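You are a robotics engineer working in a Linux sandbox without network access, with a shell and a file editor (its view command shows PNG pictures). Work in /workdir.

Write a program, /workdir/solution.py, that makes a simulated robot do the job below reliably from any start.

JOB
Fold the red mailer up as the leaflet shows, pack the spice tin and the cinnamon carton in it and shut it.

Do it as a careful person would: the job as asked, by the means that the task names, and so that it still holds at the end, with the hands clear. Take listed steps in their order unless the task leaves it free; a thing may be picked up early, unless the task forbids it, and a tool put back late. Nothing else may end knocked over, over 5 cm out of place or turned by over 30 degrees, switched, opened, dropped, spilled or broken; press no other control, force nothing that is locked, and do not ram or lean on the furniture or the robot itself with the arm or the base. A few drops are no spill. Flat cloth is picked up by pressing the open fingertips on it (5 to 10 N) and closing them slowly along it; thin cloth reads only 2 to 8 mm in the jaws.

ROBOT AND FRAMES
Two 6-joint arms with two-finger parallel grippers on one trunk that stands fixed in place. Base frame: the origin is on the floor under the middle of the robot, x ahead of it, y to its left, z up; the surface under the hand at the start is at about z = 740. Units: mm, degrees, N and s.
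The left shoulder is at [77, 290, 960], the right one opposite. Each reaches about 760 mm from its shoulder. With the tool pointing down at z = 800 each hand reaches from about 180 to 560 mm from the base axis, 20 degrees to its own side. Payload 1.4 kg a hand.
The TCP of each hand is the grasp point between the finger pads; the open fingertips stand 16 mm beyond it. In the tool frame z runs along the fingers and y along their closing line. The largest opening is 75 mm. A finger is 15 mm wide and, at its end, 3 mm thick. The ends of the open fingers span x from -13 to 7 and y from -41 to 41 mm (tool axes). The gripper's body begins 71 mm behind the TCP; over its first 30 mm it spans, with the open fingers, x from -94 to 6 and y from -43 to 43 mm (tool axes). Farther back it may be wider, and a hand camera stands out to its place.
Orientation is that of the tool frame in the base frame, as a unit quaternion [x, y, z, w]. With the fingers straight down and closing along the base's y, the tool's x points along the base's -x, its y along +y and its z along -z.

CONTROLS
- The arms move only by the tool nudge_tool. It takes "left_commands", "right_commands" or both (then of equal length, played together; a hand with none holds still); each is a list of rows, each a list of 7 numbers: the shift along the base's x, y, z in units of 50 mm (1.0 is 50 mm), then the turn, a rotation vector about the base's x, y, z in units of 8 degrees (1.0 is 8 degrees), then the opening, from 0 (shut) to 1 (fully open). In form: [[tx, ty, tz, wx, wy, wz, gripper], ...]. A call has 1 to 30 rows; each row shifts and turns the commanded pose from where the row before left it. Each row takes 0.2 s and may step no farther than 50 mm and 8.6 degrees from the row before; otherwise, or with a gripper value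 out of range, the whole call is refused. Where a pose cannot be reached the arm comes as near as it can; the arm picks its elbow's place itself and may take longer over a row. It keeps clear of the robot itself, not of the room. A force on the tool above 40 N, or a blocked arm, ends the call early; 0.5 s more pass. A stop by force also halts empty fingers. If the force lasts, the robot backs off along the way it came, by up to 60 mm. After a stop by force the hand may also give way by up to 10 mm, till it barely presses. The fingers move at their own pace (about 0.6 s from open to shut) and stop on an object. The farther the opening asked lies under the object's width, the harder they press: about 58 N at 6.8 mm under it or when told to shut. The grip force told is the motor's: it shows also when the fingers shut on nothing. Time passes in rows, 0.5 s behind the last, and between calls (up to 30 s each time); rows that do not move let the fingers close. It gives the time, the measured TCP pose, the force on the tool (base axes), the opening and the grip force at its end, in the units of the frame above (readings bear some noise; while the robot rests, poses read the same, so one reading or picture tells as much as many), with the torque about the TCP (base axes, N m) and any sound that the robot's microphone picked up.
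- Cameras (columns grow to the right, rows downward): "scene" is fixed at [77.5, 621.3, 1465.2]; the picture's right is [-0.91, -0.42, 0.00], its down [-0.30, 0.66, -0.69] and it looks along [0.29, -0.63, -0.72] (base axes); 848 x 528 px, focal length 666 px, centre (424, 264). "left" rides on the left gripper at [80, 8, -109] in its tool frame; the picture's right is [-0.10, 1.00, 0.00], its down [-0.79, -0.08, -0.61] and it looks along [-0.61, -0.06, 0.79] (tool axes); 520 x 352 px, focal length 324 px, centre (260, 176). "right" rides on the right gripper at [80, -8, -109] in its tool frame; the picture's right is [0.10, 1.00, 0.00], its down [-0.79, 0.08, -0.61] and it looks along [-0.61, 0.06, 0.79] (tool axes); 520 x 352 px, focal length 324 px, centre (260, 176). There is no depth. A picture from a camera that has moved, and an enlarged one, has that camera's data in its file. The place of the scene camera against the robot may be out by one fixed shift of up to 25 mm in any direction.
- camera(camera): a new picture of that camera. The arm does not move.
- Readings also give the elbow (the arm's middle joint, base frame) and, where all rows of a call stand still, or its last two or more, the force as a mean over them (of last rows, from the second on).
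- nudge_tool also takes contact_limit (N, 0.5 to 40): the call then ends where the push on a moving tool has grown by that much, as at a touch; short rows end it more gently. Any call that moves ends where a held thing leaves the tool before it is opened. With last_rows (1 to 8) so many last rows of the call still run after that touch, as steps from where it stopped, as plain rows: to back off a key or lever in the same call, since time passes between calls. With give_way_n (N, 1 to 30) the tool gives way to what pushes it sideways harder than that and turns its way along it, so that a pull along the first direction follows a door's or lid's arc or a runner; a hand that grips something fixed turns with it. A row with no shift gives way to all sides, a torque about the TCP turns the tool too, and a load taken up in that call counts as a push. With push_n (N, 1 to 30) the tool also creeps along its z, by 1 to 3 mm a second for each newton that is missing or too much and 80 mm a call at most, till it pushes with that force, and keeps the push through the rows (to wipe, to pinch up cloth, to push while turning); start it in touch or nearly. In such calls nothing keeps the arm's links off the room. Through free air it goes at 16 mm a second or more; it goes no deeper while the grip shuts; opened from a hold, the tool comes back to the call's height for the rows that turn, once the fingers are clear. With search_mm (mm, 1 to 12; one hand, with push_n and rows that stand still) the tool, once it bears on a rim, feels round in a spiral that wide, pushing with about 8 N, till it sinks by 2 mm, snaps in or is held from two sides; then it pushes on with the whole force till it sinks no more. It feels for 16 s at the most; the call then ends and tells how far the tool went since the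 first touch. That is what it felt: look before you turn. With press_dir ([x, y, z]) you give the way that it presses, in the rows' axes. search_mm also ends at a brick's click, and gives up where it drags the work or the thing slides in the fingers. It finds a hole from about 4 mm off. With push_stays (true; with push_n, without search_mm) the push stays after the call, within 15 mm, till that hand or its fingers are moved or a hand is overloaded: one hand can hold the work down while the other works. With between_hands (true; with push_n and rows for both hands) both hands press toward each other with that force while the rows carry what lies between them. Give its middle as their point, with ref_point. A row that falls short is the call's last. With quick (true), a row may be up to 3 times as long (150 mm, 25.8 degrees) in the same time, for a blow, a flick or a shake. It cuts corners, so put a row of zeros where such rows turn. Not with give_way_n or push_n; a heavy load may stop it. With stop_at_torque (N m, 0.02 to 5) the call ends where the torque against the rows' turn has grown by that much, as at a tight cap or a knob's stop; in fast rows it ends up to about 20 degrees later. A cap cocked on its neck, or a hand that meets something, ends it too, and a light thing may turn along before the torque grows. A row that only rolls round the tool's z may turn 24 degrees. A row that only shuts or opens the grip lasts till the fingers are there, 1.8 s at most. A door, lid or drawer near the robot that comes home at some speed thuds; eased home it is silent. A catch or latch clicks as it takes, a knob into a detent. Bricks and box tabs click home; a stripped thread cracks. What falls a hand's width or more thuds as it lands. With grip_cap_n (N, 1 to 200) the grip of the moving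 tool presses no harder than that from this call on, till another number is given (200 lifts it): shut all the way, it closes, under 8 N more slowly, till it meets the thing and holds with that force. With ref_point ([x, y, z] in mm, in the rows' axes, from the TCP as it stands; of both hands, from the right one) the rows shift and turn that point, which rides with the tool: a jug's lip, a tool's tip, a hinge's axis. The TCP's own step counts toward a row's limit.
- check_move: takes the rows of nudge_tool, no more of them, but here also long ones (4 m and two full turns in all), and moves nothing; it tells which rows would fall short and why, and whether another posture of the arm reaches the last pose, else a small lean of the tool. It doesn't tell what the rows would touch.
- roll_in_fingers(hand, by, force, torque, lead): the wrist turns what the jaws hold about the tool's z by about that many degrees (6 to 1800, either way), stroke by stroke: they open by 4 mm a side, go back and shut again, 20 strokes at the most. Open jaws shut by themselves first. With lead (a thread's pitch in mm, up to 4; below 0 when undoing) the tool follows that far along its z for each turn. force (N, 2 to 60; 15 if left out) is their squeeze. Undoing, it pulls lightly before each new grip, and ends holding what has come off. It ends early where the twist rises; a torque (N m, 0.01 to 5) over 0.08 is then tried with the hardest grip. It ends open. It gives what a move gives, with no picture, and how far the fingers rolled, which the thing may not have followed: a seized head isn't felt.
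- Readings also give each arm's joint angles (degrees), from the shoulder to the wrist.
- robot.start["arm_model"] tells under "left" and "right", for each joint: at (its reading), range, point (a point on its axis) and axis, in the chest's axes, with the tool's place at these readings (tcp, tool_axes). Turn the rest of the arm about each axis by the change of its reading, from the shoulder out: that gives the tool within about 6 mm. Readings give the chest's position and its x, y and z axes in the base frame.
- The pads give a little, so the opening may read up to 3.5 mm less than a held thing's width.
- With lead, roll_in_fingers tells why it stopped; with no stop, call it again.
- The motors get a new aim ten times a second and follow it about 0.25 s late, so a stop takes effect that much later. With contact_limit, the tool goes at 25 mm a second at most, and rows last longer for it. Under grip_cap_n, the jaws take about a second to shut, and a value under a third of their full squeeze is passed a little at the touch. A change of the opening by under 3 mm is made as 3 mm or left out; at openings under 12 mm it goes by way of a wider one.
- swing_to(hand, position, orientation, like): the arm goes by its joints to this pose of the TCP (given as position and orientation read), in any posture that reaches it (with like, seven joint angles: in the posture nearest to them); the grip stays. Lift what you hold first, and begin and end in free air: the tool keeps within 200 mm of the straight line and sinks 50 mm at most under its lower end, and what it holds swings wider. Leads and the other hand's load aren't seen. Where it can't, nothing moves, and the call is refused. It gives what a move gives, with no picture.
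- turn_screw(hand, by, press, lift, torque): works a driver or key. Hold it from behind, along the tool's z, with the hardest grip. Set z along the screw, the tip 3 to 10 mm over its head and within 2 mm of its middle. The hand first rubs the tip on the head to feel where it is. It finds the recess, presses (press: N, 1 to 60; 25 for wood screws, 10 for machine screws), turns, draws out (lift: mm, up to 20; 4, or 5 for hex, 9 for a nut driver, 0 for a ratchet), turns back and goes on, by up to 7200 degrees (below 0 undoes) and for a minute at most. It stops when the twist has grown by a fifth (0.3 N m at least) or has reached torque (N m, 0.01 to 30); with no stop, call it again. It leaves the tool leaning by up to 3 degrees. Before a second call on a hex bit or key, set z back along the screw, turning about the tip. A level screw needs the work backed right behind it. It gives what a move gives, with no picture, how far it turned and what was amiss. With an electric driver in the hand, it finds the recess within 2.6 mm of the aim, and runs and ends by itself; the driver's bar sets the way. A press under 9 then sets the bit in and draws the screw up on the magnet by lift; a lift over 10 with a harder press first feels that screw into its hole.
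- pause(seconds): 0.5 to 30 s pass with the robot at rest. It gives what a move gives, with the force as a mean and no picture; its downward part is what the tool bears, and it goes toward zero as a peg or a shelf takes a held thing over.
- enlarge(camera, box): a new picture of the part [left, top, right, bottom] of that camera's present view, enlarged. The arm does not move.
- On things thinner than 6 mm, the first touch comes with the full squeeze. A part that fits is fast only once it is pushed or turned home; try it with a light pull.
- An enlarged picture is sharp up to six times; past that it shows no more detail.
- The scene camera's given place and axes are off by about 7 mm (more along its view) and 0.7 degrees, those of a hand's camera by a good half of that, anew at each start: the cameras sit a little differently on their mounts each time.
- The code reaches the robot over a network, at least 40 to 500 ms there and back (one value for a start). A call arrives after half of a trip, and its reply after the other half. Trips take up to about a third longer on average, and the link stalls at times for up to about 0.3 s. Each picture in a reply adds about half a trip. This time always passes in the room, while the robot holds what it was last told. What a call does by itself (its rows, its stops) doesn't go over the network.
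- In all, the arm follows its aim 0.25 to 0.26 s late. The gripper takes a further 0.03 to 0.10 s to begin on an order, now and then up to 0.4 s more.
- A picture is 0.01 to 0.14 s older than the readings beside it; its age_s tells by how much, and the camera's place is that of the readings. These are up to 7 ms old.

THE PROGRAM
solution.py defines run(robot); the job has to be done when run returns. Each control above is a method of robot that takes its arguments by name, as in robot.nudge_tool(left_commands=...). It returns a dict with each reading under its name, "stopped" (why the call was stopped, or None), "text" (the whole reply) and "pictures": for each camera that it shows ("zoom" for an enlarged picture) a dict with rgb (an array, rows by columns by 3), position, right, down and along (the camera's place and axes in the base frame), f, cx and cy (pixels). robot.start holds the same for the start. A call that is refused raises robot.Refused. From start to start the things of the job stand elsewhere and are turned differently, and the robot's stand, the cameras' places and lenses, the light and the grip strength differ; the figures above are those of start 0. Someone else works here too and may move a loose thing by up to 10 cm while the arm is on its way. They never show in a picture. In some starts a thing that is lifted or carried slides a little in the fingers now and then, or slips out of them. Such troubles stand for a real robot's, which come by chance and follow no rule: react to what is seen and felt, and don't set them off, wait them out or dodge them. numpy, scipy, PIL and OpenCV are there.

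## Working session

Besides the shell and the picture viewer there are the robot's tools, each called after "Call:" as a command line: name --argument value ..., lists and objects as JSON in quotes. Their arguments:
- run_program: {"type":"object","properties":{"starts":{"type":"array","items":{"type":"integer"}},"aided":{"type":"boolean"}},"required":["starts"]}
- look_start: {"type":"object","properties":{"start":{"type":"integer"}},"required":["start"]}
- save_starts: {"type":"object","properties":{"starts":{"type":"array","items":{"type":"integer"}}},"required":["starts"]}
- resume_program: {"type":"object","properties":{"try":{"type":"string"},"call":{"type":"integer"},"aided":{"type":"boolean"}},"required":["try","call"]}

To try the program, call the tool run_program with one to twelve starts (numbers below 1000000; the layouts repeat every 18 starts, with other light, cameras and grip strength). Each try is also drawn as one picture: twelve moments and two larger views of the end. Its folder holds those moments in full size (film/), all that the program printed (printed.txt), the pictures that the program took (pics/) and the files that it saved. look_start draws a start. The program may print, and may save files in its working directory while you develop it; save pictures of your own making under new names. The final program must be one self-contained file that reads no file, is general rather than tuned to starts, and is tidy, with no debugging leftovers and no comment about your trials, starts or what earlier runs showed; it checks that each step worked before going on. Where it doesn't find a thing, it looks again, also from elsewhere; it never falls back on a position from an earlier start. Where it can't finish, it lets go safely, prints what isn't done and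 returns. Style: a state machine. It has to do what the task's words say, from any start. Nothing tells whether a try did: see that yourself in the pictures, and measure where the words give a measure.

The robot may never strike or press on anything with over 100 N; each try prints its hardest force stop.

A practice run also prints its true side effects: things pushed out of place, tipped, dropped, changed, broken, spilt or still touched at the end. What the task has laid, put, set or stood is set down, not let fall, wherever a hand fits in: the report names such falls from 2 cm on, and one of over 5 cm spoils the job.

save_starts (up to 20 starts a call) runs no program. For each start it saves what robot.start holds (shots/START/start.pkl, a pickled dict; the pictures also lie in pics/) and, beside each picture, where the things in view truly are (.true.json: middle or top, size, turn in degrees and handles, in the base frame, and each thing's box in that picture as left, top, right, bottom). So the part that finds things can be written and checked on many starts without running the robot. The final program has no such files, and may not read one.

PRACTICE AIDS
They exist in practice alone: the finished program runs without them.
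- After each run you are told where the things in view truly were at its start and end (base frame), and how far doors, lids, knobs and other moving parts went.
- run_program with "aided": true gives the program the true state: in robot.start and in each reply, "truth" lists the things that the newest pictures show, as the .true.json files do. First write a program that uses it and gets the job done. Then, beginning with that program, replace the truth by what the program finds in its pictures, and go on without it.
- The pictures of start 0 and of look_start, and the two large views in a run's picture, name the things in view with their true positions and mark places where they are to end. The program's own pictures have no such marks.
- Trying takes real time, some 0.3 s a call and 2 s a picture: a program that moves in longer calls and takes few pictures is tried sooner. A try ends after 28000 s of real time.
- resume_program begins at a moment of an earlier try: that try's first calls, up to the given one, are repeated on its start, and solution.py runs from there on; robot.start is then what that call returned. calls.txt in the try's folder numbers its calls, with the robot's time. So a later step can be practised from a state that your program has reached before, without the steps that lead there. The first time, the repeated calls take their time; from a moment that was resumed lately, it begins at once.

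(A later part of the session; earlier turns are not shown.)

```bash
cd /workdir && wc -l src/*.py && ls dev && cat src/e_job.py
```

```text
  177 src/a_geometry.py
  294 src/b_vision.py
   66 src/b_wares.py
  177 src/c_motion.py
  450 src/d_hands.py
  674 src/e_job.py
 1838 total
a1.py
a10.py
a11.py
a2.py
a3.py
a4.py
a5.py
a6.py
a7.py
a8.py
a9.py
build.py
cl.py
e1.py
e2.py
e3.py
e4.py
e5.py
e6.py
geo0.py
hand.py
harness.py
ld.py
lib0.py
mk.py
mk2.sh
mock.py
model.py
mont.py
pnp.pkl
pnp.py
pr.py
r1.py
rect.py
t1.py
tr.sh
w.py
x1.py
x10.py
x11.py
x12.py
x2.py
x3.py
x4.py
x5.py
x6.py
x7.py
x8.py
x9.py


# ---------------------------------------------------------------- the job

STEPS = {
    "survey": "find the mailer",
    "clear_way": "clear the way to the bench",
    "lay_blank": "lay the blank within reach",
    "prise_wing": "prise the blank off the table",
    "raise_back": "raise the back wall",
    "centre": "bring the mailer to the bench",
    "crease_back": "crease the back wall",
    "lean_back": "ease the lid back",
    "raise_front": "raise the front wall",
    "right_ears": "fold the right ears in",
    "left_ears": "fold the left ears in",
    "left_wall": "lock the left wall",
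    "right_wall": "lock the right wall",
    "pack_tin": "pack the spice tin",
    "pack_carton": "pack the cinnamon carton",
    "pack_tight": "leave a gap for the tuck flap",
    "fold_tuck": "fold the tuck flap",
    "right_wing": "fold the lid's right wing",
    "left_wing": "fold the lid's left wing",
    "lower_lid": "lower the lid",
    "tuck_in": "tuck the flap in",
    "press_lid": "press the lid shut",
}
TRIES = 12


class Job(Hands):
    """The state machine. A state does one of the STEPS and checks it; it gives the next state where that is out of turn."""

    def __init__(self, robot):
        super().__init__(robot)
        self.state, self.visits = "survey", dict.fromkeys(STEPS, 0)
        self.worker, self.near_edge, self.far_edge = "left", None, None
        self.creased = self.snagged = False

    @property
    def bench(self):
        """Where the mailer is first drawn to, far enough out for its flat front wall to lie on the table."""
        return vec(np.clip(self.near_edge + 130, 400, 415), 0, 0)

    # ------------------------------------------------------------ making room

    def survey(self):
        for view in self.overview():
            self.belief.sight_fingertips(view)
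        self.belief.expect_place((380, 0, 0), 40, 10)
        self.find_mailer()
        xs = np.hstack([solid[0, :, 0] for solid in folded_slabs(self.belief.box, {})])
        self.near_edge, self.far_edge = xs.min(), xs.max()

    def blank_place(self):
        """Where the flat blank is to lie: moved no more than it has to be, and hardly beyond the edges of where it lay."""
        place = self.belief.place
        if handiness(place) > 0:
            return place
        options = [vec(x, place[1] + shift, place[2] * share) for x in np.arange(self.far_edge - 280, self.near_edge + 34, -15)
                   for shift in (0, -30, 30, -60, 60) for share in (1, 0.75, 0.5, 0.25, 0)]
        return easiest(sorted(options, key=lambda option: np.linalg.norm((option - place) * (1, 1.6, 2))), handiness, 7)

    def sweep(self):
        """The ground that the blank and the fingers pass over on the way to the bench: rectangles by pose, middle and half size."""
        blank_place, body, flaps = self.blank_place(), ((-6, 0), (118, 150)), ((0, 0), (60, 233))
        lid, fingers = ((185, 0), (40, 123)), ((0, 0), (60, 258))
        stages = ((np.linspace(self.belief.place, blank_place, 4), (body, flaps, lid)),
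                  (np.linspace(blank_place, self.bench, 5), (body, flaps)), ((self.bench, BENCH), (body, fingers)))
        return [(laid(stop), *part) for stops, parts in stages for stop in stops for part in parts]

    def parking(self, ware, hand, place, lean, sweep):
        """The nearest free place on the table where this hand can set a pack down and take it up again."""
        others = [seen for name, seen in self.last_seen.items() if name != ware.name]

        def ease(spot):
            u, v = apply(inv(self.belief.box), ware.solid(spot)[0])[:, :2].T
            free = min(ware.clearance(spot, sweep) - 35, abs(v).min() - 205, *[np.hypot(*(spot - other)[:2]) - 120 for other in others])
            return min(free, room(hand, laid(spot) @ grasp(lean)), room(hand, laid(spot, 45) @ grasp(lean))) if free > 0 else free

        spots = [vec(x, SIGN[hand] * y, heading)
                 for x in np.arange(max(self.near_edge + 60, 260), max(place[0], 520) + 1, 20)
                 for y in np.arange(max(abs(place[1]), 400), 240, -20)
                 for heading in (place[2], place[2] - 30, place[2] + 30, place[2] - 60, place[2] + 60)]
        return easiest(sorted(spots, key=lambda spot: np.linalg.norm(spot - place)), ease)

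    def clear_way(self):
        """Moves the tin and the carton aside where they lie in the way of the folding."""
        sweep = self.sweep()
        for ware in WARES:
            place, hand = self.find(ware)
            if ware.clearance(place, sweep) < 25:
                place, hand = self.fetch(ware)
                place, lean, _ = self.grip_for(hand, place)
                spot = self.parking(ware, hand, place, lean, sweep)
                self.take(hand, ware, laid(place) @ grasp(lean))
                self.carry(self.rig.path(hand).to(laid(spot, 16) @ grasp(lean), step=20))
                self.set_down(laid(spot) @ grasp(lean), 20)
                require(ware.clearance(self.find(ware)[0], sweep) > 10, f"the {ware.name} is still in the way")
            self.rig.run(self.stand_by(hand))

    def hover(self):
        self.rig.run(*[self.swing(hand, self.at(hand, tip_at((-10, 130, 150), self.unturned(hand) @ edge_hand(15)))) for hand in HANDS])

    def drag(self, goal):
        """Both hands press on small flat panels, far apart, and drag the mailer. It trails, so they go a little farther."""
        rig, spots, paths = self.rig, {}, []
        for hand in HANDS:
            points = [(190, 112), (0, 131)] if SIGN[hand] * self.belief.place[2] > 0 and self.angle("back") < 5 else [(0, 131)]
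            options = [standing(*point, self.unturned(hand) @ edge_hand(14, forward)) for point in points for forward in (0, 15, -12)]
            spots[hand] = easiest(options, lambda T: self.room(hand, T, raised(T, 70)))
        self.hover()
        rig.run(*[self.press(hand, spots[hand], 11) for hand in HANDS])
        for hand in HANDS:
            touch = raised(rig.row[hand][0], -rig.lag(hand)[2])
            shift = apply(laid(goal) @ inv(self.belief.box) @ touch, TIP) - apply(touch, TIP)
            paths.append(rig.path(hand).to(touch, push=down(7.5)))
            for share in np.linspace(0, 1, 22):
                paths[-1].to(pose(share * (shift + 14 * unit(shift))) @ touch, push=down(7.5) + 3.5 * unit(shift))
        rig.run(*[path.stay(0.6) for path in paths])
        rig.run(*[self.rise(hand, 90) for hand in HANDS])
        self.belief.expect_place(goal, 30, 10)

    def lay_blank(self):
        if handiness(self.belief.place) > 0 or self.visits["lay_blank"] > 4:
            return None
        self.drag(self.blank_place())
        self.find_mailer()
        return "lay_blank"

    # ------------------------------------------------------------ the back wall

    def prise_wing(self):
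        self.worker, tip_back, _ = wing_reach(self.belief.place)
        self.hover()
        self.prise(self.worker, self.worker + " wing", vec(190, 143.3, 0), Y, -X, tip_back, 40)

    def raise_back(self):
        """The lower open finger slides under the raised wing and swings the lid and the back wall up."""
        rig, hand, holder = self.rig, self.worker, OTHER[self.worker]
        fan = next((f for f in (0, 10, 20, 30, 40) if self.room(hand, tip_at((195, 100, 32), flat_hand(54, 0, f))) > 12), 48)

        def scoop(angle, v, z=0):
            rotation = rot(Y, -0.35 * angle) @ flat_hand(54, 0, fan * (1 - angle / 130))
            return tip_at((HALF_DEPTH + 133 * cos(angle), v, z + 133 * sin(angle)), rotation, finger(rotation, -Z))

        rig.run(self.go(hand, scoop(0, 156, 70), scoop(0, 156, 15), grip=OPEN),
                self.press(holder, standing(-25, 55, self.unturned(holder) @ edge_hand(28)), 14))
        rig.run(self.go(hand, scoop(0, 154, 3), step=5).to(self.at(hand, scoop(0, 130, 3)), self.at(hand, scoop(0, 102, 6)), step=8))
        rig.run(self.go(hand, scoop(8, 96), scoop(18, 90), scoop(30, 85), step=12))
        rig.run(self.go(hand, *[scoop(angle, 85) for angle in (45, 60, 72, 84, 94)], step=30).stay(1.5))
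        rig.run(self.go(hand, *[scoop(angle, 85) for angle in (76, 56, 36)], scoop(36, 170)))
        rig.run(self.rise(holder, 60), self.go(hand, tip_at((90, 190, 150), flat_hand(40, 20))))
        self.look_over(shift=12, back=(45, 0, 72), lid=(5, -8, 32), **{hand + " wing": (20, 0, 60)})
        return None if self.angle("back") > 28 else "prise_wing"

    def centre(self):
        """Draws the mailer to where both hands can work on it."""
        if self.is_at(self.bench, 14, 4) or (self.visits["centre"] > 2 and self.is_at(self.bench, 24, 7)):
            return "raise_front" if self.creased else None
        self.drag(self.bench)
        self.look_over(shift=30, back=(self.angle("back"), 24, 92))
        return "centre"

    def crease_back(self):
        """A fingertip bends the back wall far over the floor: the side walls only roll over its ears once it has lost its spring."""
        if not self.is_at(self.bench, 25, 8):
            return "centre"
        rig, hand, holder = self.rig, self.worker, OTHER[self.worker]
        first = self.angle("back") - 18

        def behind(angle, v=58, radius=None, lean=54):
            radius = radius or np.interp(angle, (30, 70, 100, 135), (110, 125, 125, 90))
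            return tip_at((HALF_DEPTH + radius * cos(angle), v, radius * sin(angle)), flat_hand(lean, np.interp(angle, (first, 135), (15, 0))))

        rig.run(self.go(hand, tip_at((50, 190, 140), flat_hand(30, 15)), behind(first, 175), grip=SHUT),
                self.press(holder, standing(-8, 188, edge_hand(38)), 22, grip=OPEN))
        path = rig.path(hand)
        for angle in np.linspace(first, 135, 7):
            newtons = np.interp(angle, (20, 60, 135), (1, 3.5, 6))
            path.to(self.at(hand, behind(angle)), step=24, push=self.towards(hand, newtons * vec(-sin(angle), 0, cos(angle)) - 1.5 * Y))
        path.to(self.at(hand, behind(133, 72, 50, 56)), step=10, push=down(5)).stay(0.4)
        self.braced(path.to(self.at(hand, behind(146, 72, 53, 56)), push=self.towards(hand, 21 * vec(-0.15, 0, -1))))
        rig.wait(6)
        way_out = [behind(angle, 78, 50, 62) for angle in (115, 92, 66)] + [behind(62, 185, 56, 62)]
        self.braced(self.go(hand, behind(140, 72, 53, 56), push=down(6)).to(*[self.at(hand, T) for T in way_out], step=20))
        rig.run(self.rise(holder, 60), self.go(hand, tip_at((60, 210, 130), flat_hand(40, 15))))
        self.look_over(shift=12, back=(85, 0, 100), lid=(5, -8, 32), **{hand + " wing": (25, 0, 60)},
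                       **{side + " back ear": (-8, -40, 8) for side in HANDS})
        return None if self.angle("back") > np.interp(self.visits["crease_back"], (1, 2, 5), (100, 85, 75)) else "crease_back"

    def lean_back(self):
        """Straightens the raised wing and eases the lid back, both out of the way of the work on the walls."""
        rig, hand, holder = self.rig, self.worker, OTHER[self.worker]
        self.take_wing(hand, self.press(holder, standing(-20, 188, edge_hand(38)), 14, grip=OPEN))
        leant = tip_at((122, 108, 118), edge_hand(55, 8))
        rig.run(self.go(hand, self.wing_hold(95, -10), step=15).stay(0.6).stay(0.6, grip=OPEN).to(self.at(hand, leant), step=20)
                .stay(0.4).to(self.at(hand, pose(-30 * X) @ leant), step=20))
        self.leave_wing(hand, pose(-30 * X) @ leant)
        rig.run(self.rise(holder, 60))
        self.look_over(back=(72, 56, 100), **{hand + " wing": (0, -24, 40)})
        self.creased = True
        return None if self.angle(hand + " wing") < 14 or self.visits["lean_back"] > 2 else "lean_back"

    # ------------------------------------------------------------ the front wall, the ears and the side walls

    def scoop_front(self, hand, holder):
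        """One open finger slides under the prised front wall and swings it up, while the other hand pins the floor."""
        self.rig.run(self.press(holder, standing(-15, 58, edge_hand(40)), 24))
        self.prise(hand, "front", vec(-124, 60, 0), -X, Y, 20, 28)
        rotation = easiest([edge_hand(25, forward) for forward in (42, 36, 30)],
                           lambda R: self.room(hand, tip_at((-134, 58, 5), R, finger(R, -X))))

        def behind(angle, radius):
            return tip_at((-HALF_DEPTH - radius * cos(angle), 58, radius * sin(angle)), rotation, finger(rotation, -X))

        path = self.go(hand, raised(behind(4, 74), 50), raised(behind(4, 74), 10)).to(self.at(hand, behind(4, 72)), step=5)
        path.to(self.at(hand, behind(5, 56)), step=8)
        for angle in (18, 35, 52, 70, 84, 96):
            path.to(self.at(hand, behind(angle, np.interp(angle, (18, 60), (53, 48)))), step=6,
                    push=self.towards(hand, min(4 + angle / 9, 9) * vec(sin(angle), 0, cos(angle))))
        self.braced(path.stay(1.6))
        self.braced(self.go(hand, behind(70, 50), behind(45, 52), front_hold(70, 28), grip=66, step=12))
        self.rig.run(self.rise(holder, 90))

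    def raise_front(self):
        rig, hand, other = self.rig, "left", "right"
        if self.angle("front") < 40:
            if not self.is_at(self.bench, 28, 9):
                return "centre"
            self.scoop_front(hand, other)
            self.belief.expect_angle("front", 70, 5)
        else:
            rig.run(self.go(hand, self.lookout(hand), raised(front_hold(self.angle("front")), 70), grip=66))
        rig.run(self.go(hand, front_hold(self.angle("front")), push=down(4)).stay(1.0, grip=SHUT))
        require(self.has_card(hand), "the front wall is not in the jaws")
        rig.run(self.go(hand, front_hold(92), front_hold(104), push=down(5)),
                self.go(other, backed(raised(front_hold(86), 70), 60), self.lookout(other)))
        rig.wait(3)
        self.belief.expect_place(BENCH, 8, 3)
        self.belief.expect_angle("front", 86, 0.5)
        rig.run(self.go(hand, front_hold(86), push=down(3), step=10).to(self.at(hand, front_hold(86)), push=down(18)))
        self.holder = hand
        self.inspect([other], 8, back=(72, 56, 96))

    def fold_ears(self, hand):
        """A fingertip bends both ears of one side well past square."""
        rig = self.rig
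        self.hold_front(OTHER[hand])
        for wall, end in (("front", -1), ("back", 1)):
            def behind(angle, radius=43, gap=4):
                sway = np.interp(angle, (20, 60, 100, 130), (4, 1, 2, 10)) if wall == "back" else 0
                height = np.interp(angle, (10, 60), (17, 32)) if wall == "back" else 31
< truncated lines 312-463 >
....rig, OTHER[hand]
        depth, gap = (3, 0) if ware is TIN else (42, 10)

        def holding(u, z, v=4):
            return self.at(hand, pose((u, v, z), rot(Y, -clear_of_lid(u)) @ rot(Z, -90)) @ grasp(lean))

        if self.is_inside(place):
            lean, (u, _, heading) = 14, self.in_mailer(place)
            flat = laid((*place[:2], self.belief.place[2] + heading - 180 * (hand == "left")), CARD + 2) @ grasp(lean)
            rig.run(rig.path(hand).to(holding(0, 105, 30), grip=ware.width + 14))
            self.take(hand, ware, about(flat[:3, 3], self.belief.box[:3, 1], -clear_of_lid(u)) @ flat, ware.width + 14)
        else:
            place, lean, _ = self.grip_for(hand, place)
            rig.run(self.swing(other, self.at(other, self.lookout(other)), grip=OPEN))
            self.inspect([other], 8)
            rig.run(self.go(other, pose(60 * Y) @ self.lookout(other)))
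            self.take(hand, ware, laid(place) @ grasp(lean))
            self.carry(self.swing(hand, holding(-20, 24, 250), step=25))
            self.carry(rig.path(hand).to(holding(-10, 92, 190), holding(0, 92), step=30))
        self.carry(rig.path(hand).to(holding(0.8 * depth, 50), holding(depth, 22 + gap), step=10))
        self.set_down(holding(depth, CARD + gap + max(rig.lag(hand)[2], 0) + ware.width / 2 * sin(clear_of_lid(depth))), 5)
        self.set_in.add(ware.name)
        rig.run(rig.path(hand).to(holding(0, 110, 30), self.at(hand, self.lookout(hand))))

    def slide(self, hand, start, shift, newtons):
        """Shut fingertips come down at a point in the mailer and move level from there, pressing down with this force."""
        def tip(u, v, z):
            return self.at(hand, tip_at((u, SIGN[hand] * v, z), edge_hand(14, clear_of_lid(u))))

        rig, end = self.rig, start + (*shift, 0)
        rig.run(rig.path(hand).to(tip(0, SIGN[hand] * 30, 120), tip(*start[:2], 45), grip=SHUT).to(tip(*start), step=8, push=down(newtons))
                .to(tip(*end), step=4, push=down(newtons) + self.belief.box[:3, :2] @ unit(shift) * (0.5 + 0.7 * newtons)).stay(0.4))
        rig.run(rig.path(hand).to(tip(*end[:2], 45), step=12).to(tip(0, SIGN[hand] * 30, 120), self.at(hand, self.lookout(hand))))

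    def pack(self, ware, front, back):
        """Sets a pack in, then moves it until it lies between front and back and leaves room for the lid's wings."""
        self.square_up()
        place, hand = self.fetch(ware)
        (least, most), (u, v, heading) = self.extent(ware, place), self.in_mailer(place)
        graspable = u > -8 and abs(heading - 90) < 35
        if not self.is_inside(place) or (graspable and ware.name not in self.set_in):
            self.put_in(hand, ware, place)
            return self.state
        shift = np.maximum((front, -74) - least, 0) - np.maximum(most - (back, 74), 0)
        if (abs(shift) < (3.5, 6)).all() or self.visits[self.state] > 5:
            return None
        if shift[0] < 0 and abs(shift[1]) < 6 and most[0] < 36:
            self.slide(hand, vec(most[0] + 13, v, 12), (shift[0] - 13, 0), 0)
        else:
            self.slide(hand, vec(u, v, CARD + Ware.THICK), shift + 3 * unit(shift), 4)
        return self.state

    def pack_tin(self):
        return self.pack(TIN, -62, 2)

    def pack_carton(self):
        return self.pack(CARTON, 2, 62)

    def pack_tight(self):
        return self.pack(TIN, -43, 30)

    # ------------------------------------------------------------ the lid

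    def turning_over(self):
        return tip_at((10, 225, 165), flat_hand(25))

    def fold_tuck(self):
        """One hand pinches the upright lid while a fingertip of the other bends the tuck flap over."""
        rig, hand, holder = self.rig, "right", "left"
        hold, crease = tip_at((HALF_DEPTH, 58, 132), overhand(60)), vec(HALF_DEPTH, 25, HEIGHT + LID + CARD / 2)

        def jaws(tip, opening, forward=0):
            rotation = edge_hand(55, forward)
            return tip_at(tip, rotation, finger(rotation, -X, opening))

        def given():
            return rig.tool(holder) @ inv(self.at(holder, hold))

        self.square_up()
        self.look_at_lid(lid=(0, -20, 20))
        rig.run(self.go(holder, self.turning_over(), backed(hold, 105), grip=50), self.go(hand, jaws(crease + (35, 130, 46), 0), grip=SHUT))
        rig.run(self.go(holder, hold, step=25).stay(1.0, grip=SHUT))
        require(self.has_card(holder), "the lid is not in the jaws")
        rig.run(self.go(hand, jaws(crease + (35, 0, 46), 0), jaws(crease + (12, 0, 46), 0, 5), step=20))
        angle, newtons = 0, 5
        for _ in range(18):
            goal = min(angle + 20, 102)
            tip = crease + np.interp(goal, (20, 70), (45, 37)) * upright_by(goal) + 3 * upright_by(goal - 90)
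            opening = max(HALF_DEPTH + 8 - tip[0], 0)
            T = self.at(hand, jaws(tip, opening, np.interp(goal, (20, 70), (5, -12))))
            self.braced(rig.path(hand).to(given() @ T, step=8, grip=opening, push=self.towards(hand, newtons * upright_by(goal + 90))))
            u, _, z = apply(inv(given() @ self.belief.box) @ rig.tool(hand), finger(T[:3, :3], -X, rig.width(hand))) - crease
            angle, before = (np.degrees(np.arctan2(-u, z)) + 90) % 360 - 86, angle
            newtons = np.clip(newtons + (14 - (angle - before)) / 8, 3, 11)
            if angle > 92 or not 20 < np.hypot(u, z) < 62:
                break
        free = jaws(crease + (-30, 0, 60), opening, -5)
        self.braced(rig.path(hand).to(given() @ self.at(hand, free), step=12).to(self.at(hand, backed(free, 110))))
        rig.run(rig.path(holder).stay(0.6, grip=50).to(*[self.at(holder, T) for T in (backed(hold, 105), self.turning_over())]))
        self.look_at_lid(tuck=(50, 0, 100), lid=(0, -20, 20))
        return None if self.angle("tuck") > 30 else "fold_tuck"

    def fold_wing(self, hand):
        """One finger carries the wing round to the lid's front while the other stays behind the lid."""
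        rig = self.rig

        def jaws(u, v, opening):
            rotation = overhand(55)
            return tip_at((u, v, 116), rotation, finger(rotation, -X, opening))

        self.square_up()
        rig.run(*[self.go(side, self.lookout(side), grip=OPEN) for side in HANDS])
        self.hold_front(OTHER[hand], 90)
        self.inspect([hand], 5, lid=(0, -12, 12))
        start = jaws(HALF_DEPTH + 30, 125, 0)
        path = self.go(hand, self.turning_over(), backed(start, 70), start, grip=SHUT)
        for angle in (0, 25, 50, 75, 100, 125, 145, 160):
            radius = np.interp(angle, (25, 60, 100, 140), (38, 35, 35, 42))
            u, v = vec(HALF_DEPTH, 87) + radius * vec(-sin(angle), cos(angle)) + 4 * vec(cos(angle), sin(angle))
            u, opening = (u, HALF_DEPTH + np.interp(angle, (0, 50, 100, 145), (8, 18, 18, 8)) - u) if angle < 160 else (48, 14)
            path.to(self.at(hand, jaws(u, v, opening)), step=10, grip=opening,
                    push=self.towards(hand, -4 * sin(min(angle * 2, 90)) * (angle < 140) * vec(cos(angle), sin(angle), 0)))
            if angle in (25, 75, 125, 160):
                rig.run(path, grip_cap_n=25)
                path = rig.path(hand)
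        rig.wait(SETTING_TIME)
        free = jaws(HALF_DEPTH + 6 - OPEN, 50, OPEN)
        rig.run(self.go(hand, free, grip=OPEN, step=9).to(*[self.at(hand, T) for T in (backed(free, 120), self.turning_over())]), grip_cap_n=200)
        self.release_front()
        self.look_at_lid(lid=(0, -20, 20), **{hand + " wing": (96, 0, 120)})
        return None if self.angle(hand + " wing") > 80 else hand + "_wing"

    def right_wing(self):
        return self.fold_wing("right")

    def left_wing(self):
        return self.fold_wing("left")

    def lower_lid(self):
        """The fold between lid and tuck flap goes deep into the open jaws, which bear down on it and bend the lid over."""
        rig, hand, first = self.rig, "left", self.angle("lid")

        def cradle(lid, gap=1, back=0):
            rotation = edge_hand(35, lid)
            return tip_at(on_lid(lid, LID + CARD / 2, 55, CARD / 2 + gap), rotation, finger(rotation, X) * Y + (6, 0, back - 71))

        if first < 10:
            self.square_up()
        rig.run(self.go(hand, raised(cradle(first, 11, 125), 10), cradle(first, 11, 125), grip=OPEN))
        rig.run(self.go(hand, cradle(first, 11, 20), step=15).to(self.at(hand, cradle(first, 3)), step=8, push=down(3)))
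        for lid, newtons in ((first, 12), (12, 12), (24, 10), (36, 7), (48, 5)):
            rig.run(self.go(hand, cradle(max(lid, first)), step=8, turn=4, push=down(newtons)))
        rig.run(self.go(hand, cradle(44), push=down(2)).to(self.at(hand, cradle(26, 6, 5)), turn=4).to(self.at(hand, cradle(26, 8, 125)), step=25))
        self.look_at_lid(lid=(22, -8, 64), tuck=(54, 28, 100))
        return None if self.angle("lid") > 10 else "lower_lid"

    def lid_press(self, lid, forward=-8):
        """The pose in which the rear one of two fingers, 50 mm apart, lies on the lid."""
        rotation = edge_hand(35, forward)
        return tip_at(on_lid(lid, 80, -5), rotation, finger(rotation, X, 50) + 4 * X)

    def bear_on_lid(self, hand):
        """Presses the lid right down, and holds it there while its crease sets."""
        rig = self.rig
        rig.run(self.go(hand, self.lid_press(84), step=6, push=down(8)).to(self.at(hand, self.lid_press(90)), step=6, push=down(12)))
        rig.wait(SETTING_TIME)
        rig.run(self.go(hand, self.lid_press(84), self.lid_press(76), step=3).to(self.at(hand, raised(self.lid_press(70), 60))))

    def tuck_in(self):
        """The jaws straddle the fold between lid and tuck flap, and squeeze the flap inward as they bring the lid down."""
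        rig, hand, holder = self.rig, "left", "right"
        first, rest = self.angle("lid"), self.angle("tuck")

        def straddle(lid, tuck, least=None):
            rotation = edge_hand(35, np.clip(lid + tuck / 2 - 95, least or least_forward, 42))
            tip = on_lid(lid, LID, -8, 0) + 34 * upright_by(lid + tuck) + CARD / 2 * upright_by(lid + tuck - 90)
            opening = 68 * cos(tuck / 2) + CARD * sin(tuck / 2)
            return tip_at(tip, rotation, finger(rotation, -X, opening) + 4 * X), opening

        def backing(u, v):
            return tip_at((u, v, 42), flat_hand(67))

        least_forward = easiest((-15, -8, -1, 6), lambda least: self.room(hand, raised(straddle(first, rest, least)[0], 50)), 5)
        start, opening = straddle(first, rest)
        rig.run(self.go(holder, self.lookout(holder), raised(backing(60, 205), 60), backing(95, 150), backing(80, 2), grip=SHUT),
                self.go(hand, raised(start, 50), grip=opening))
        rig.run(self.go(holder, backing(63, 2), step=5), self.go(hand, raised(start, 8), step=12))
        extra, backstop = np.zeros(3), rig.tool(holder)[:3, 3]
        for lid, tuck in np.maximum([(0, 0), (33, 62), (42, 72), (45, 84), (47, 96), (50, 114), (59, 114), (68, 110)], (first, rest)):
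            T, opening = straddle(lid, tuck)
            push = -self.towards(hand, (tuck - rest) / 10 * upright_by(lid + 5))
            for _ in range(4):
                given = pose((rig.tool(holder)[:3, 3] - backstop) * X)
                self.braced(rig.path(hand).to(given @ self.at(hand, T), step=6, turn=4, grip=opening, push=push + extra))
                if np.linalg.norm(rig.lag(hand)) < 3.5:
                    break
                extra = extra + 0.2 * rig.lag(hand)
        self.belief.expect_place(self.belief.place + given[:3, 3], 5, 2)
        self.braced(self.go(hand, self.lid_press(73, 10), grip=50, push=down(4)))
        self.bear_on_lid(hand)
        rig.run(self.go(holder, backing(80, 2), backing(95, 150), raised(backing(60, 205), 60)))
        self.look_at_lid(lid=(88, 20, 92), tuck=(90, 48, 120))
        return None if self.angle("lid") > 62 else "tuck_in"

    def press_lid(self):
        """Presses the lid down again for as long as it does not stay shut."""
        hand, first = nearer_hand(self.belief.place), self.angle("lid")
        if first >= 85.5 and self.visits["press_lid"] > 1:
            return None
        self.rig.run(self.go(hand, *[raised(self.lid_press(min(first, 84)), height) for height in (50, 8)], grip=50))
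        self.bear_on_lid(hand)
        self.look_at_lid(lid=(90, 20, 92))
        return "press_lid" if self.angle("lid") > 62 else "tuck_in"

    # ------------------------------------------------------------ the machine

    def clear_hands(self):
        try:
            self.put_back()
        except Snag as snag:
            print("Could not put the pack back:", snag)
        for hand in sorted(HANDS, key=lambda side: side == self.holder):
            self.let_go(hand)
        self.holder = self.load = None

    def recover(self):
        """Takes the hands away and measures anew where the mailer is and how far its loose panels are folded."""
        done = list(STEPS).index
        stage, loose = done(self.state), {}
        if done("prise_wing") <= stage <= done("lean_back"):
            loose.update({"back": (0, 100), "lid": (-8, 32), self.worker + " wing": (-24, 60)})
        if done("raise_front") <= stage <= done("left_wall"):
            loose.update({"front": (0, 96), "back": (12, 96)})
        if self.state in ("left_wall", "right_wall"):
            loose.update({self.state.replace("_wall", " " + name): (0, 92) for name in ("outer", "top", "inner")})
        if done("fold_tuck") <= stage:
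            loose.update({"lid": (-20, 92), "tuck": (0, 120)})
        self.clear_hands()
        self.find_mailer(**{crease: (self.angle(crease), *span) for crease, span in loose.items()})
        if self.angle("back") < 28:
            return "clear_way" if stage else "survey"
        return "centre" if self.state == "raise_back" else self.state

    def step(self):
        """Runs the present state, or first recovers from a snag in it, and gives the next; None when the job is done."""
        later = iter(list(STEPS)[list(STEPS).index(self.state) + 1:])
        try:
            following = self.recover() if self.snagged else getattr(self, self.state)() or next(later, None)
            self.snagged = False
            return following
        except (Snag, self.rig.robot.Refused) as snag:
            print(f"Could not {STEPS[self.state]}: {snag}")
            self.snagged = True
            return self.state

    def work(self):
        try:
            while self.state:
                self.visits[self.state] += 1
                require(self.visits[self.state] <= TRIES, f"too many tries to {STEPS[self.state]}")
                self.state = self.step()
            print("The mailer is folded, packed and shut.")
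        except (Snag, self.rig.robot.Refused) as snag:
            self.clear_hands()
            print(f"Stopped: {snag}. Not done:", ", ".join(list(STEPS.values())[list(STEPS).index(self.state):]))


def run(robot):
    Job(robot).work()
```

```bash
cd /workdir && sed -n 245,400p src/e_job.py
```

```text
        self.inspect([other], 8, back=(72, 56, 96))

    def fold_ears(self, hand):
        """A fingertip bends both ears of one side well past square."""
        rig = self.rig
        self.hold_front(OTHER[hand])
        for wall, end in (("front", -1), ("back", 1)):
            def behind(angle, radius=43, gap=4):
                sway = np.interp(angle, (20, 60, 100, 130), (4, 1, 2, 10)) if wall == "back" else 0
                height = np.interp(angle, (10, 60), (17, 32)) if wall == "back" else 31
                swing = np.interp(angle, (10, 120), (10, 42) if wall == "back" else (0, 18))
                hinge, radius = vec(end * HALF_DEPTH + sway, 95, height), radius - 5 * (angle > 110)
                return tip_at(hinge + radius * vec(-end * sin(angle), cos(angle), 0) + gap * vec(end * cos(angle), sin(angle), 0),
                              flat_hand(57, swing))

            start = behind(0, 40, 36 if wall == "front" else 50)
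            path = self.go(hand, pose((0, 60, 30)) @ start, grip=SHUT).to(self.at(hand, start), step=30)
            for angle in (10, 35, 60, 80, 100, 122, 145):
                path.to(self.at(hand, behind(angle)), step=14, push=self.towards(hand, -3 * vec(end * cos(angle), sin(angle), 0)))
            rig.run(path)
            rig.wait(SETTING_TIME)
            blocked = np.linalg.norm(rig.lag(hand)) > 18
            rig.run(self.go(hand, behind(115), behind(85), behind(65, 44, 20), tip_at((end * 10, 185, 50), flat_hand(57, 10))))
            require(not blocked, f"the {hand} {wall} ear does not give")
        ears = [f"{hand} {wall} ear" for wall in ("front", "back")]
        rig.run(self.go(hand, self.lookout(hand)))
        self.inspect([hand], back=(72, 56, 96), **dict.fromkeys(ears, (88, 0, 100)))
        return None if min(map(self.angle, ears)) > 50 else hand + "_ears"

    def right_ears(self):
        return self.fold_ears("right")

    def left_ears(self):
        return self.fold_ears("left")

    def prop_back(self, hand):
        """Pushes the back wall upright."""
        def behind(u, v=85):
            return tip_at((u, v, 34), flat_hand(67, 2))

        self.rig.run(self.go(hand, raised(behind(60, 205), 50), behind(104, 170), behind(104), grip=SHUT)
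                     .to(self.at(hand, behind(62)), step=12, push=self.towards(hand, -6 * X)).stay(1.0)
                     .to(self.at(hand, behind(95)), self.at(hand, behind(90, 185)), self.at(hand, raised(behind(30, 205), 40))))
        self.belief.expect_angle("back", 85, 3)

    def lift_flap(self, hand):
        """The other hand tips the mailer, so that a finger gets under the flat side flap and can swing it up."""
        rig, holder = self.rig, OTHER[hand]
        held = rig.row[holder][0]
        tilted = about(self.at(holder, pose((0, HALF_WIDTH, 0)))[:3, 3], SIGN[hand] * self.belief.box[:3, 0], 10) @ held
        rig.run(rig.path(holder).to(held, push=down(3)).to(tilted, turn=3, push=down(3)),
                self.go(hand, astride(246, 110, 45), astride(246, 30, 45), grip=SHUT).to(self.at(hand, astride(244, 12, 45)), step=10))
        rig.run(self.go(hand, astride(203, 12, 48), step=12))
        rig.run(rig.path(holder).to(held, turn=3, push=down(3)).to(held, push=down(18)))
        path = rig.path(hand)
        for angle, opening in ((15, 0), (30, 0), (45, 0), (62, 58), (78, 58), (92, 58)):
            path.to(self.at(hand, astride(HALF_WIDTH + 105 * cos(angle), 105 * sin(angle), 50, opening)), step=12, grip=opening,
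                    push=self.towards(hand, 2.5 * vec(0, -sin(angle), cos(angle))))
        rig.run(path)

    def catch_flap(self, hand):
        """Takes a side flap that stands curled between the open jaws and pushes its outer wall upright."""
        path = self.go(hand, astride(175, 150, 55, OPEN), astride(170, 94, 55, OPEN), grip=OPEN)
        path.to(self.at(hand, astride(95, 94, 55, OPEN)), step=15)
        self.rig.run(path.to(self.at(hand, astride(60, 101, 55, OPEN)), step=8, push=self.towards(hand, -3 * Y)))

    def roll_wall(self, hand, curl):
        """One finger rolls the flap over the ears while the other keeps the outer wall upright, and levers its tabs home."""
        rig = self.rig

        def jaws(*where):
            return self.at(hand, astride(*where))

        path = rig.path(hand)
        for roll, lean, opening, newtons in ((22, 56, 58, 4), (45, 56, 59, 5), (68, 46, 59, 5), (90, 32, 57, 4), (106, 25, 53, 4),
                                             (122, 17, 46, 4), (137, 9, 38, 3), (152, 2, 29, 2), (163, 2, 20, 0), (172, 5, 13, 0)):
            v, z = vec(95, 66) + 44 * vec(-sin(roll), cos(roll)) + 4 * vec(cos(roll), sin(roll))
            if curl < 60 or roll > 60:
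                push = -newtons * (roll > curl - 15) * vec(0, cos(min(roll, 90)), sin(min(roll, 90)))
                path.to(jaws(v, z, lean, opening), step=6, turn=4, grip=opening, push=self.towards(hand, push))
            if roll in (45, 90, 122, 152):
                rig.run(path)
                path = rig.path(hand)
        rig.run(path.to(jaws(90, 25, 7, 9), turn=3, grip=SHUT).stay(1.2))
        if rig.width(hand) > 13:
            rig.run(rig.path(hand).to(jaws(90, 27, 13, 9), turn=3).stay(0.8))
        rig.run(rig.path(hand).to(jaws(91, 26, 0, 9), turn=3, push=down(12)), grip_cap_n=32)
        for lean in (-7, -14, -20):
            rig.run(rig.path(hand).to(jaws(91, 26, lean, 9 - 0.4 * lean), turn=3, push=down(12)).stay(0.4))
        rig.run(rig.path(hand).to(jaws(91, 28, -20, 17), grip=36).stay(0.6).to(jaws(79, 30, 0, 36), turn=4)
                .to(jaws(78, 110, 0, 36), step=30), grip_cap_n=200)

    def seat_wall(self, hand):
        """Presses on the top of a side wall that stands although its tabs have not clicked."""
        self.rig.run(self.press(hand, tip_at((12, 95, HEIGHT + CARD), edge_hand(4, 14)), 20).stay(0.6))
        self.rig.run(self.rise(hand, 60))

    def wall_stands(self, hand):
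        """Looks along a side wall, which springs outward unless its tabs hold it."""
        creases = [f"{hand} {name}" for name in ("outer", "top", "inner")]
        self.rig.run(self.go(hand, tip_at((-50, 125, 150), flat_hand(0, 0, 10)), grip=OPEN))
        view = self.rig.look(hand)
        for crease in 2 * creases:
            self.belief.scan_angle([view], crease, np.arange(0, 93, 4.0))
        if self.angle(hand + " outer") < 72:
            return False
        for crease in creases + [hand + " front ear", hand + " back ear"]:
            self.belief.expect_angle(crease, 90, 0.3)
        return True

    def lock_wall(self, hand):
        self.hold_front(OTHER[hand])
        clicks, again = self.rig.clicks, self.visits[self.state] > 1
        if again and self.wall_stands(hand):
            self.seat_wall(hand)
        else:
            if hand == "left":
                self.prop_back(hand)
            curl = self.angle(hand + " top") + self.angle(hand + " inner")
            if curl < 60:
                self.lift_flap(hand)
            else:
                self.catch_flap(hand)
            self.roll_wall(hand, curl)
        clicked = self.rig.clicks > clicks
        for crease in ("outer", "top", "inner"):
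            self.belief.expect_angle(f"{hand} {crease}", 90 if clicked else 50, 5)
        return None if self.wall_stands(hand) and (clicked or self.visits[self.state] > 4) else self.state

    def left_wall(self):
        return self.lock_wall("left")

    def right_wall(self):
        if self.lock_wall("right"):
            return "right_wall"
        self.release_front()
        self.belief.expect_angle("front", 90, 1)
        self.belief.expect_angle("back", 89, 1)
        self.look_over()
        return None

    def square_up(self):
        """Draws the open box back to the bench by its front wall, where it has been pushed away."""
        if not self.is_at(BENCH, 24, 6):
            self.rig.run(*[self.swing(hand, self.at(hand, self.lookout(hand)), grip=OPEN) for hand in HANDS])
            self.hold_front(nearer_hand(self.belief.place), 90)
            self.release_front()
            self.look_over(shift=12)

    # ------------------------------------------------------------ packing

    def extent(self, ware, place):
        """The least and the greatest u and v that a pack takes up in the mailer."""
        corners = apply(inv(self.belief.box), ware.solid(place)[0])[:, :2]
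        return corners.min(0), corners.max(0)
```

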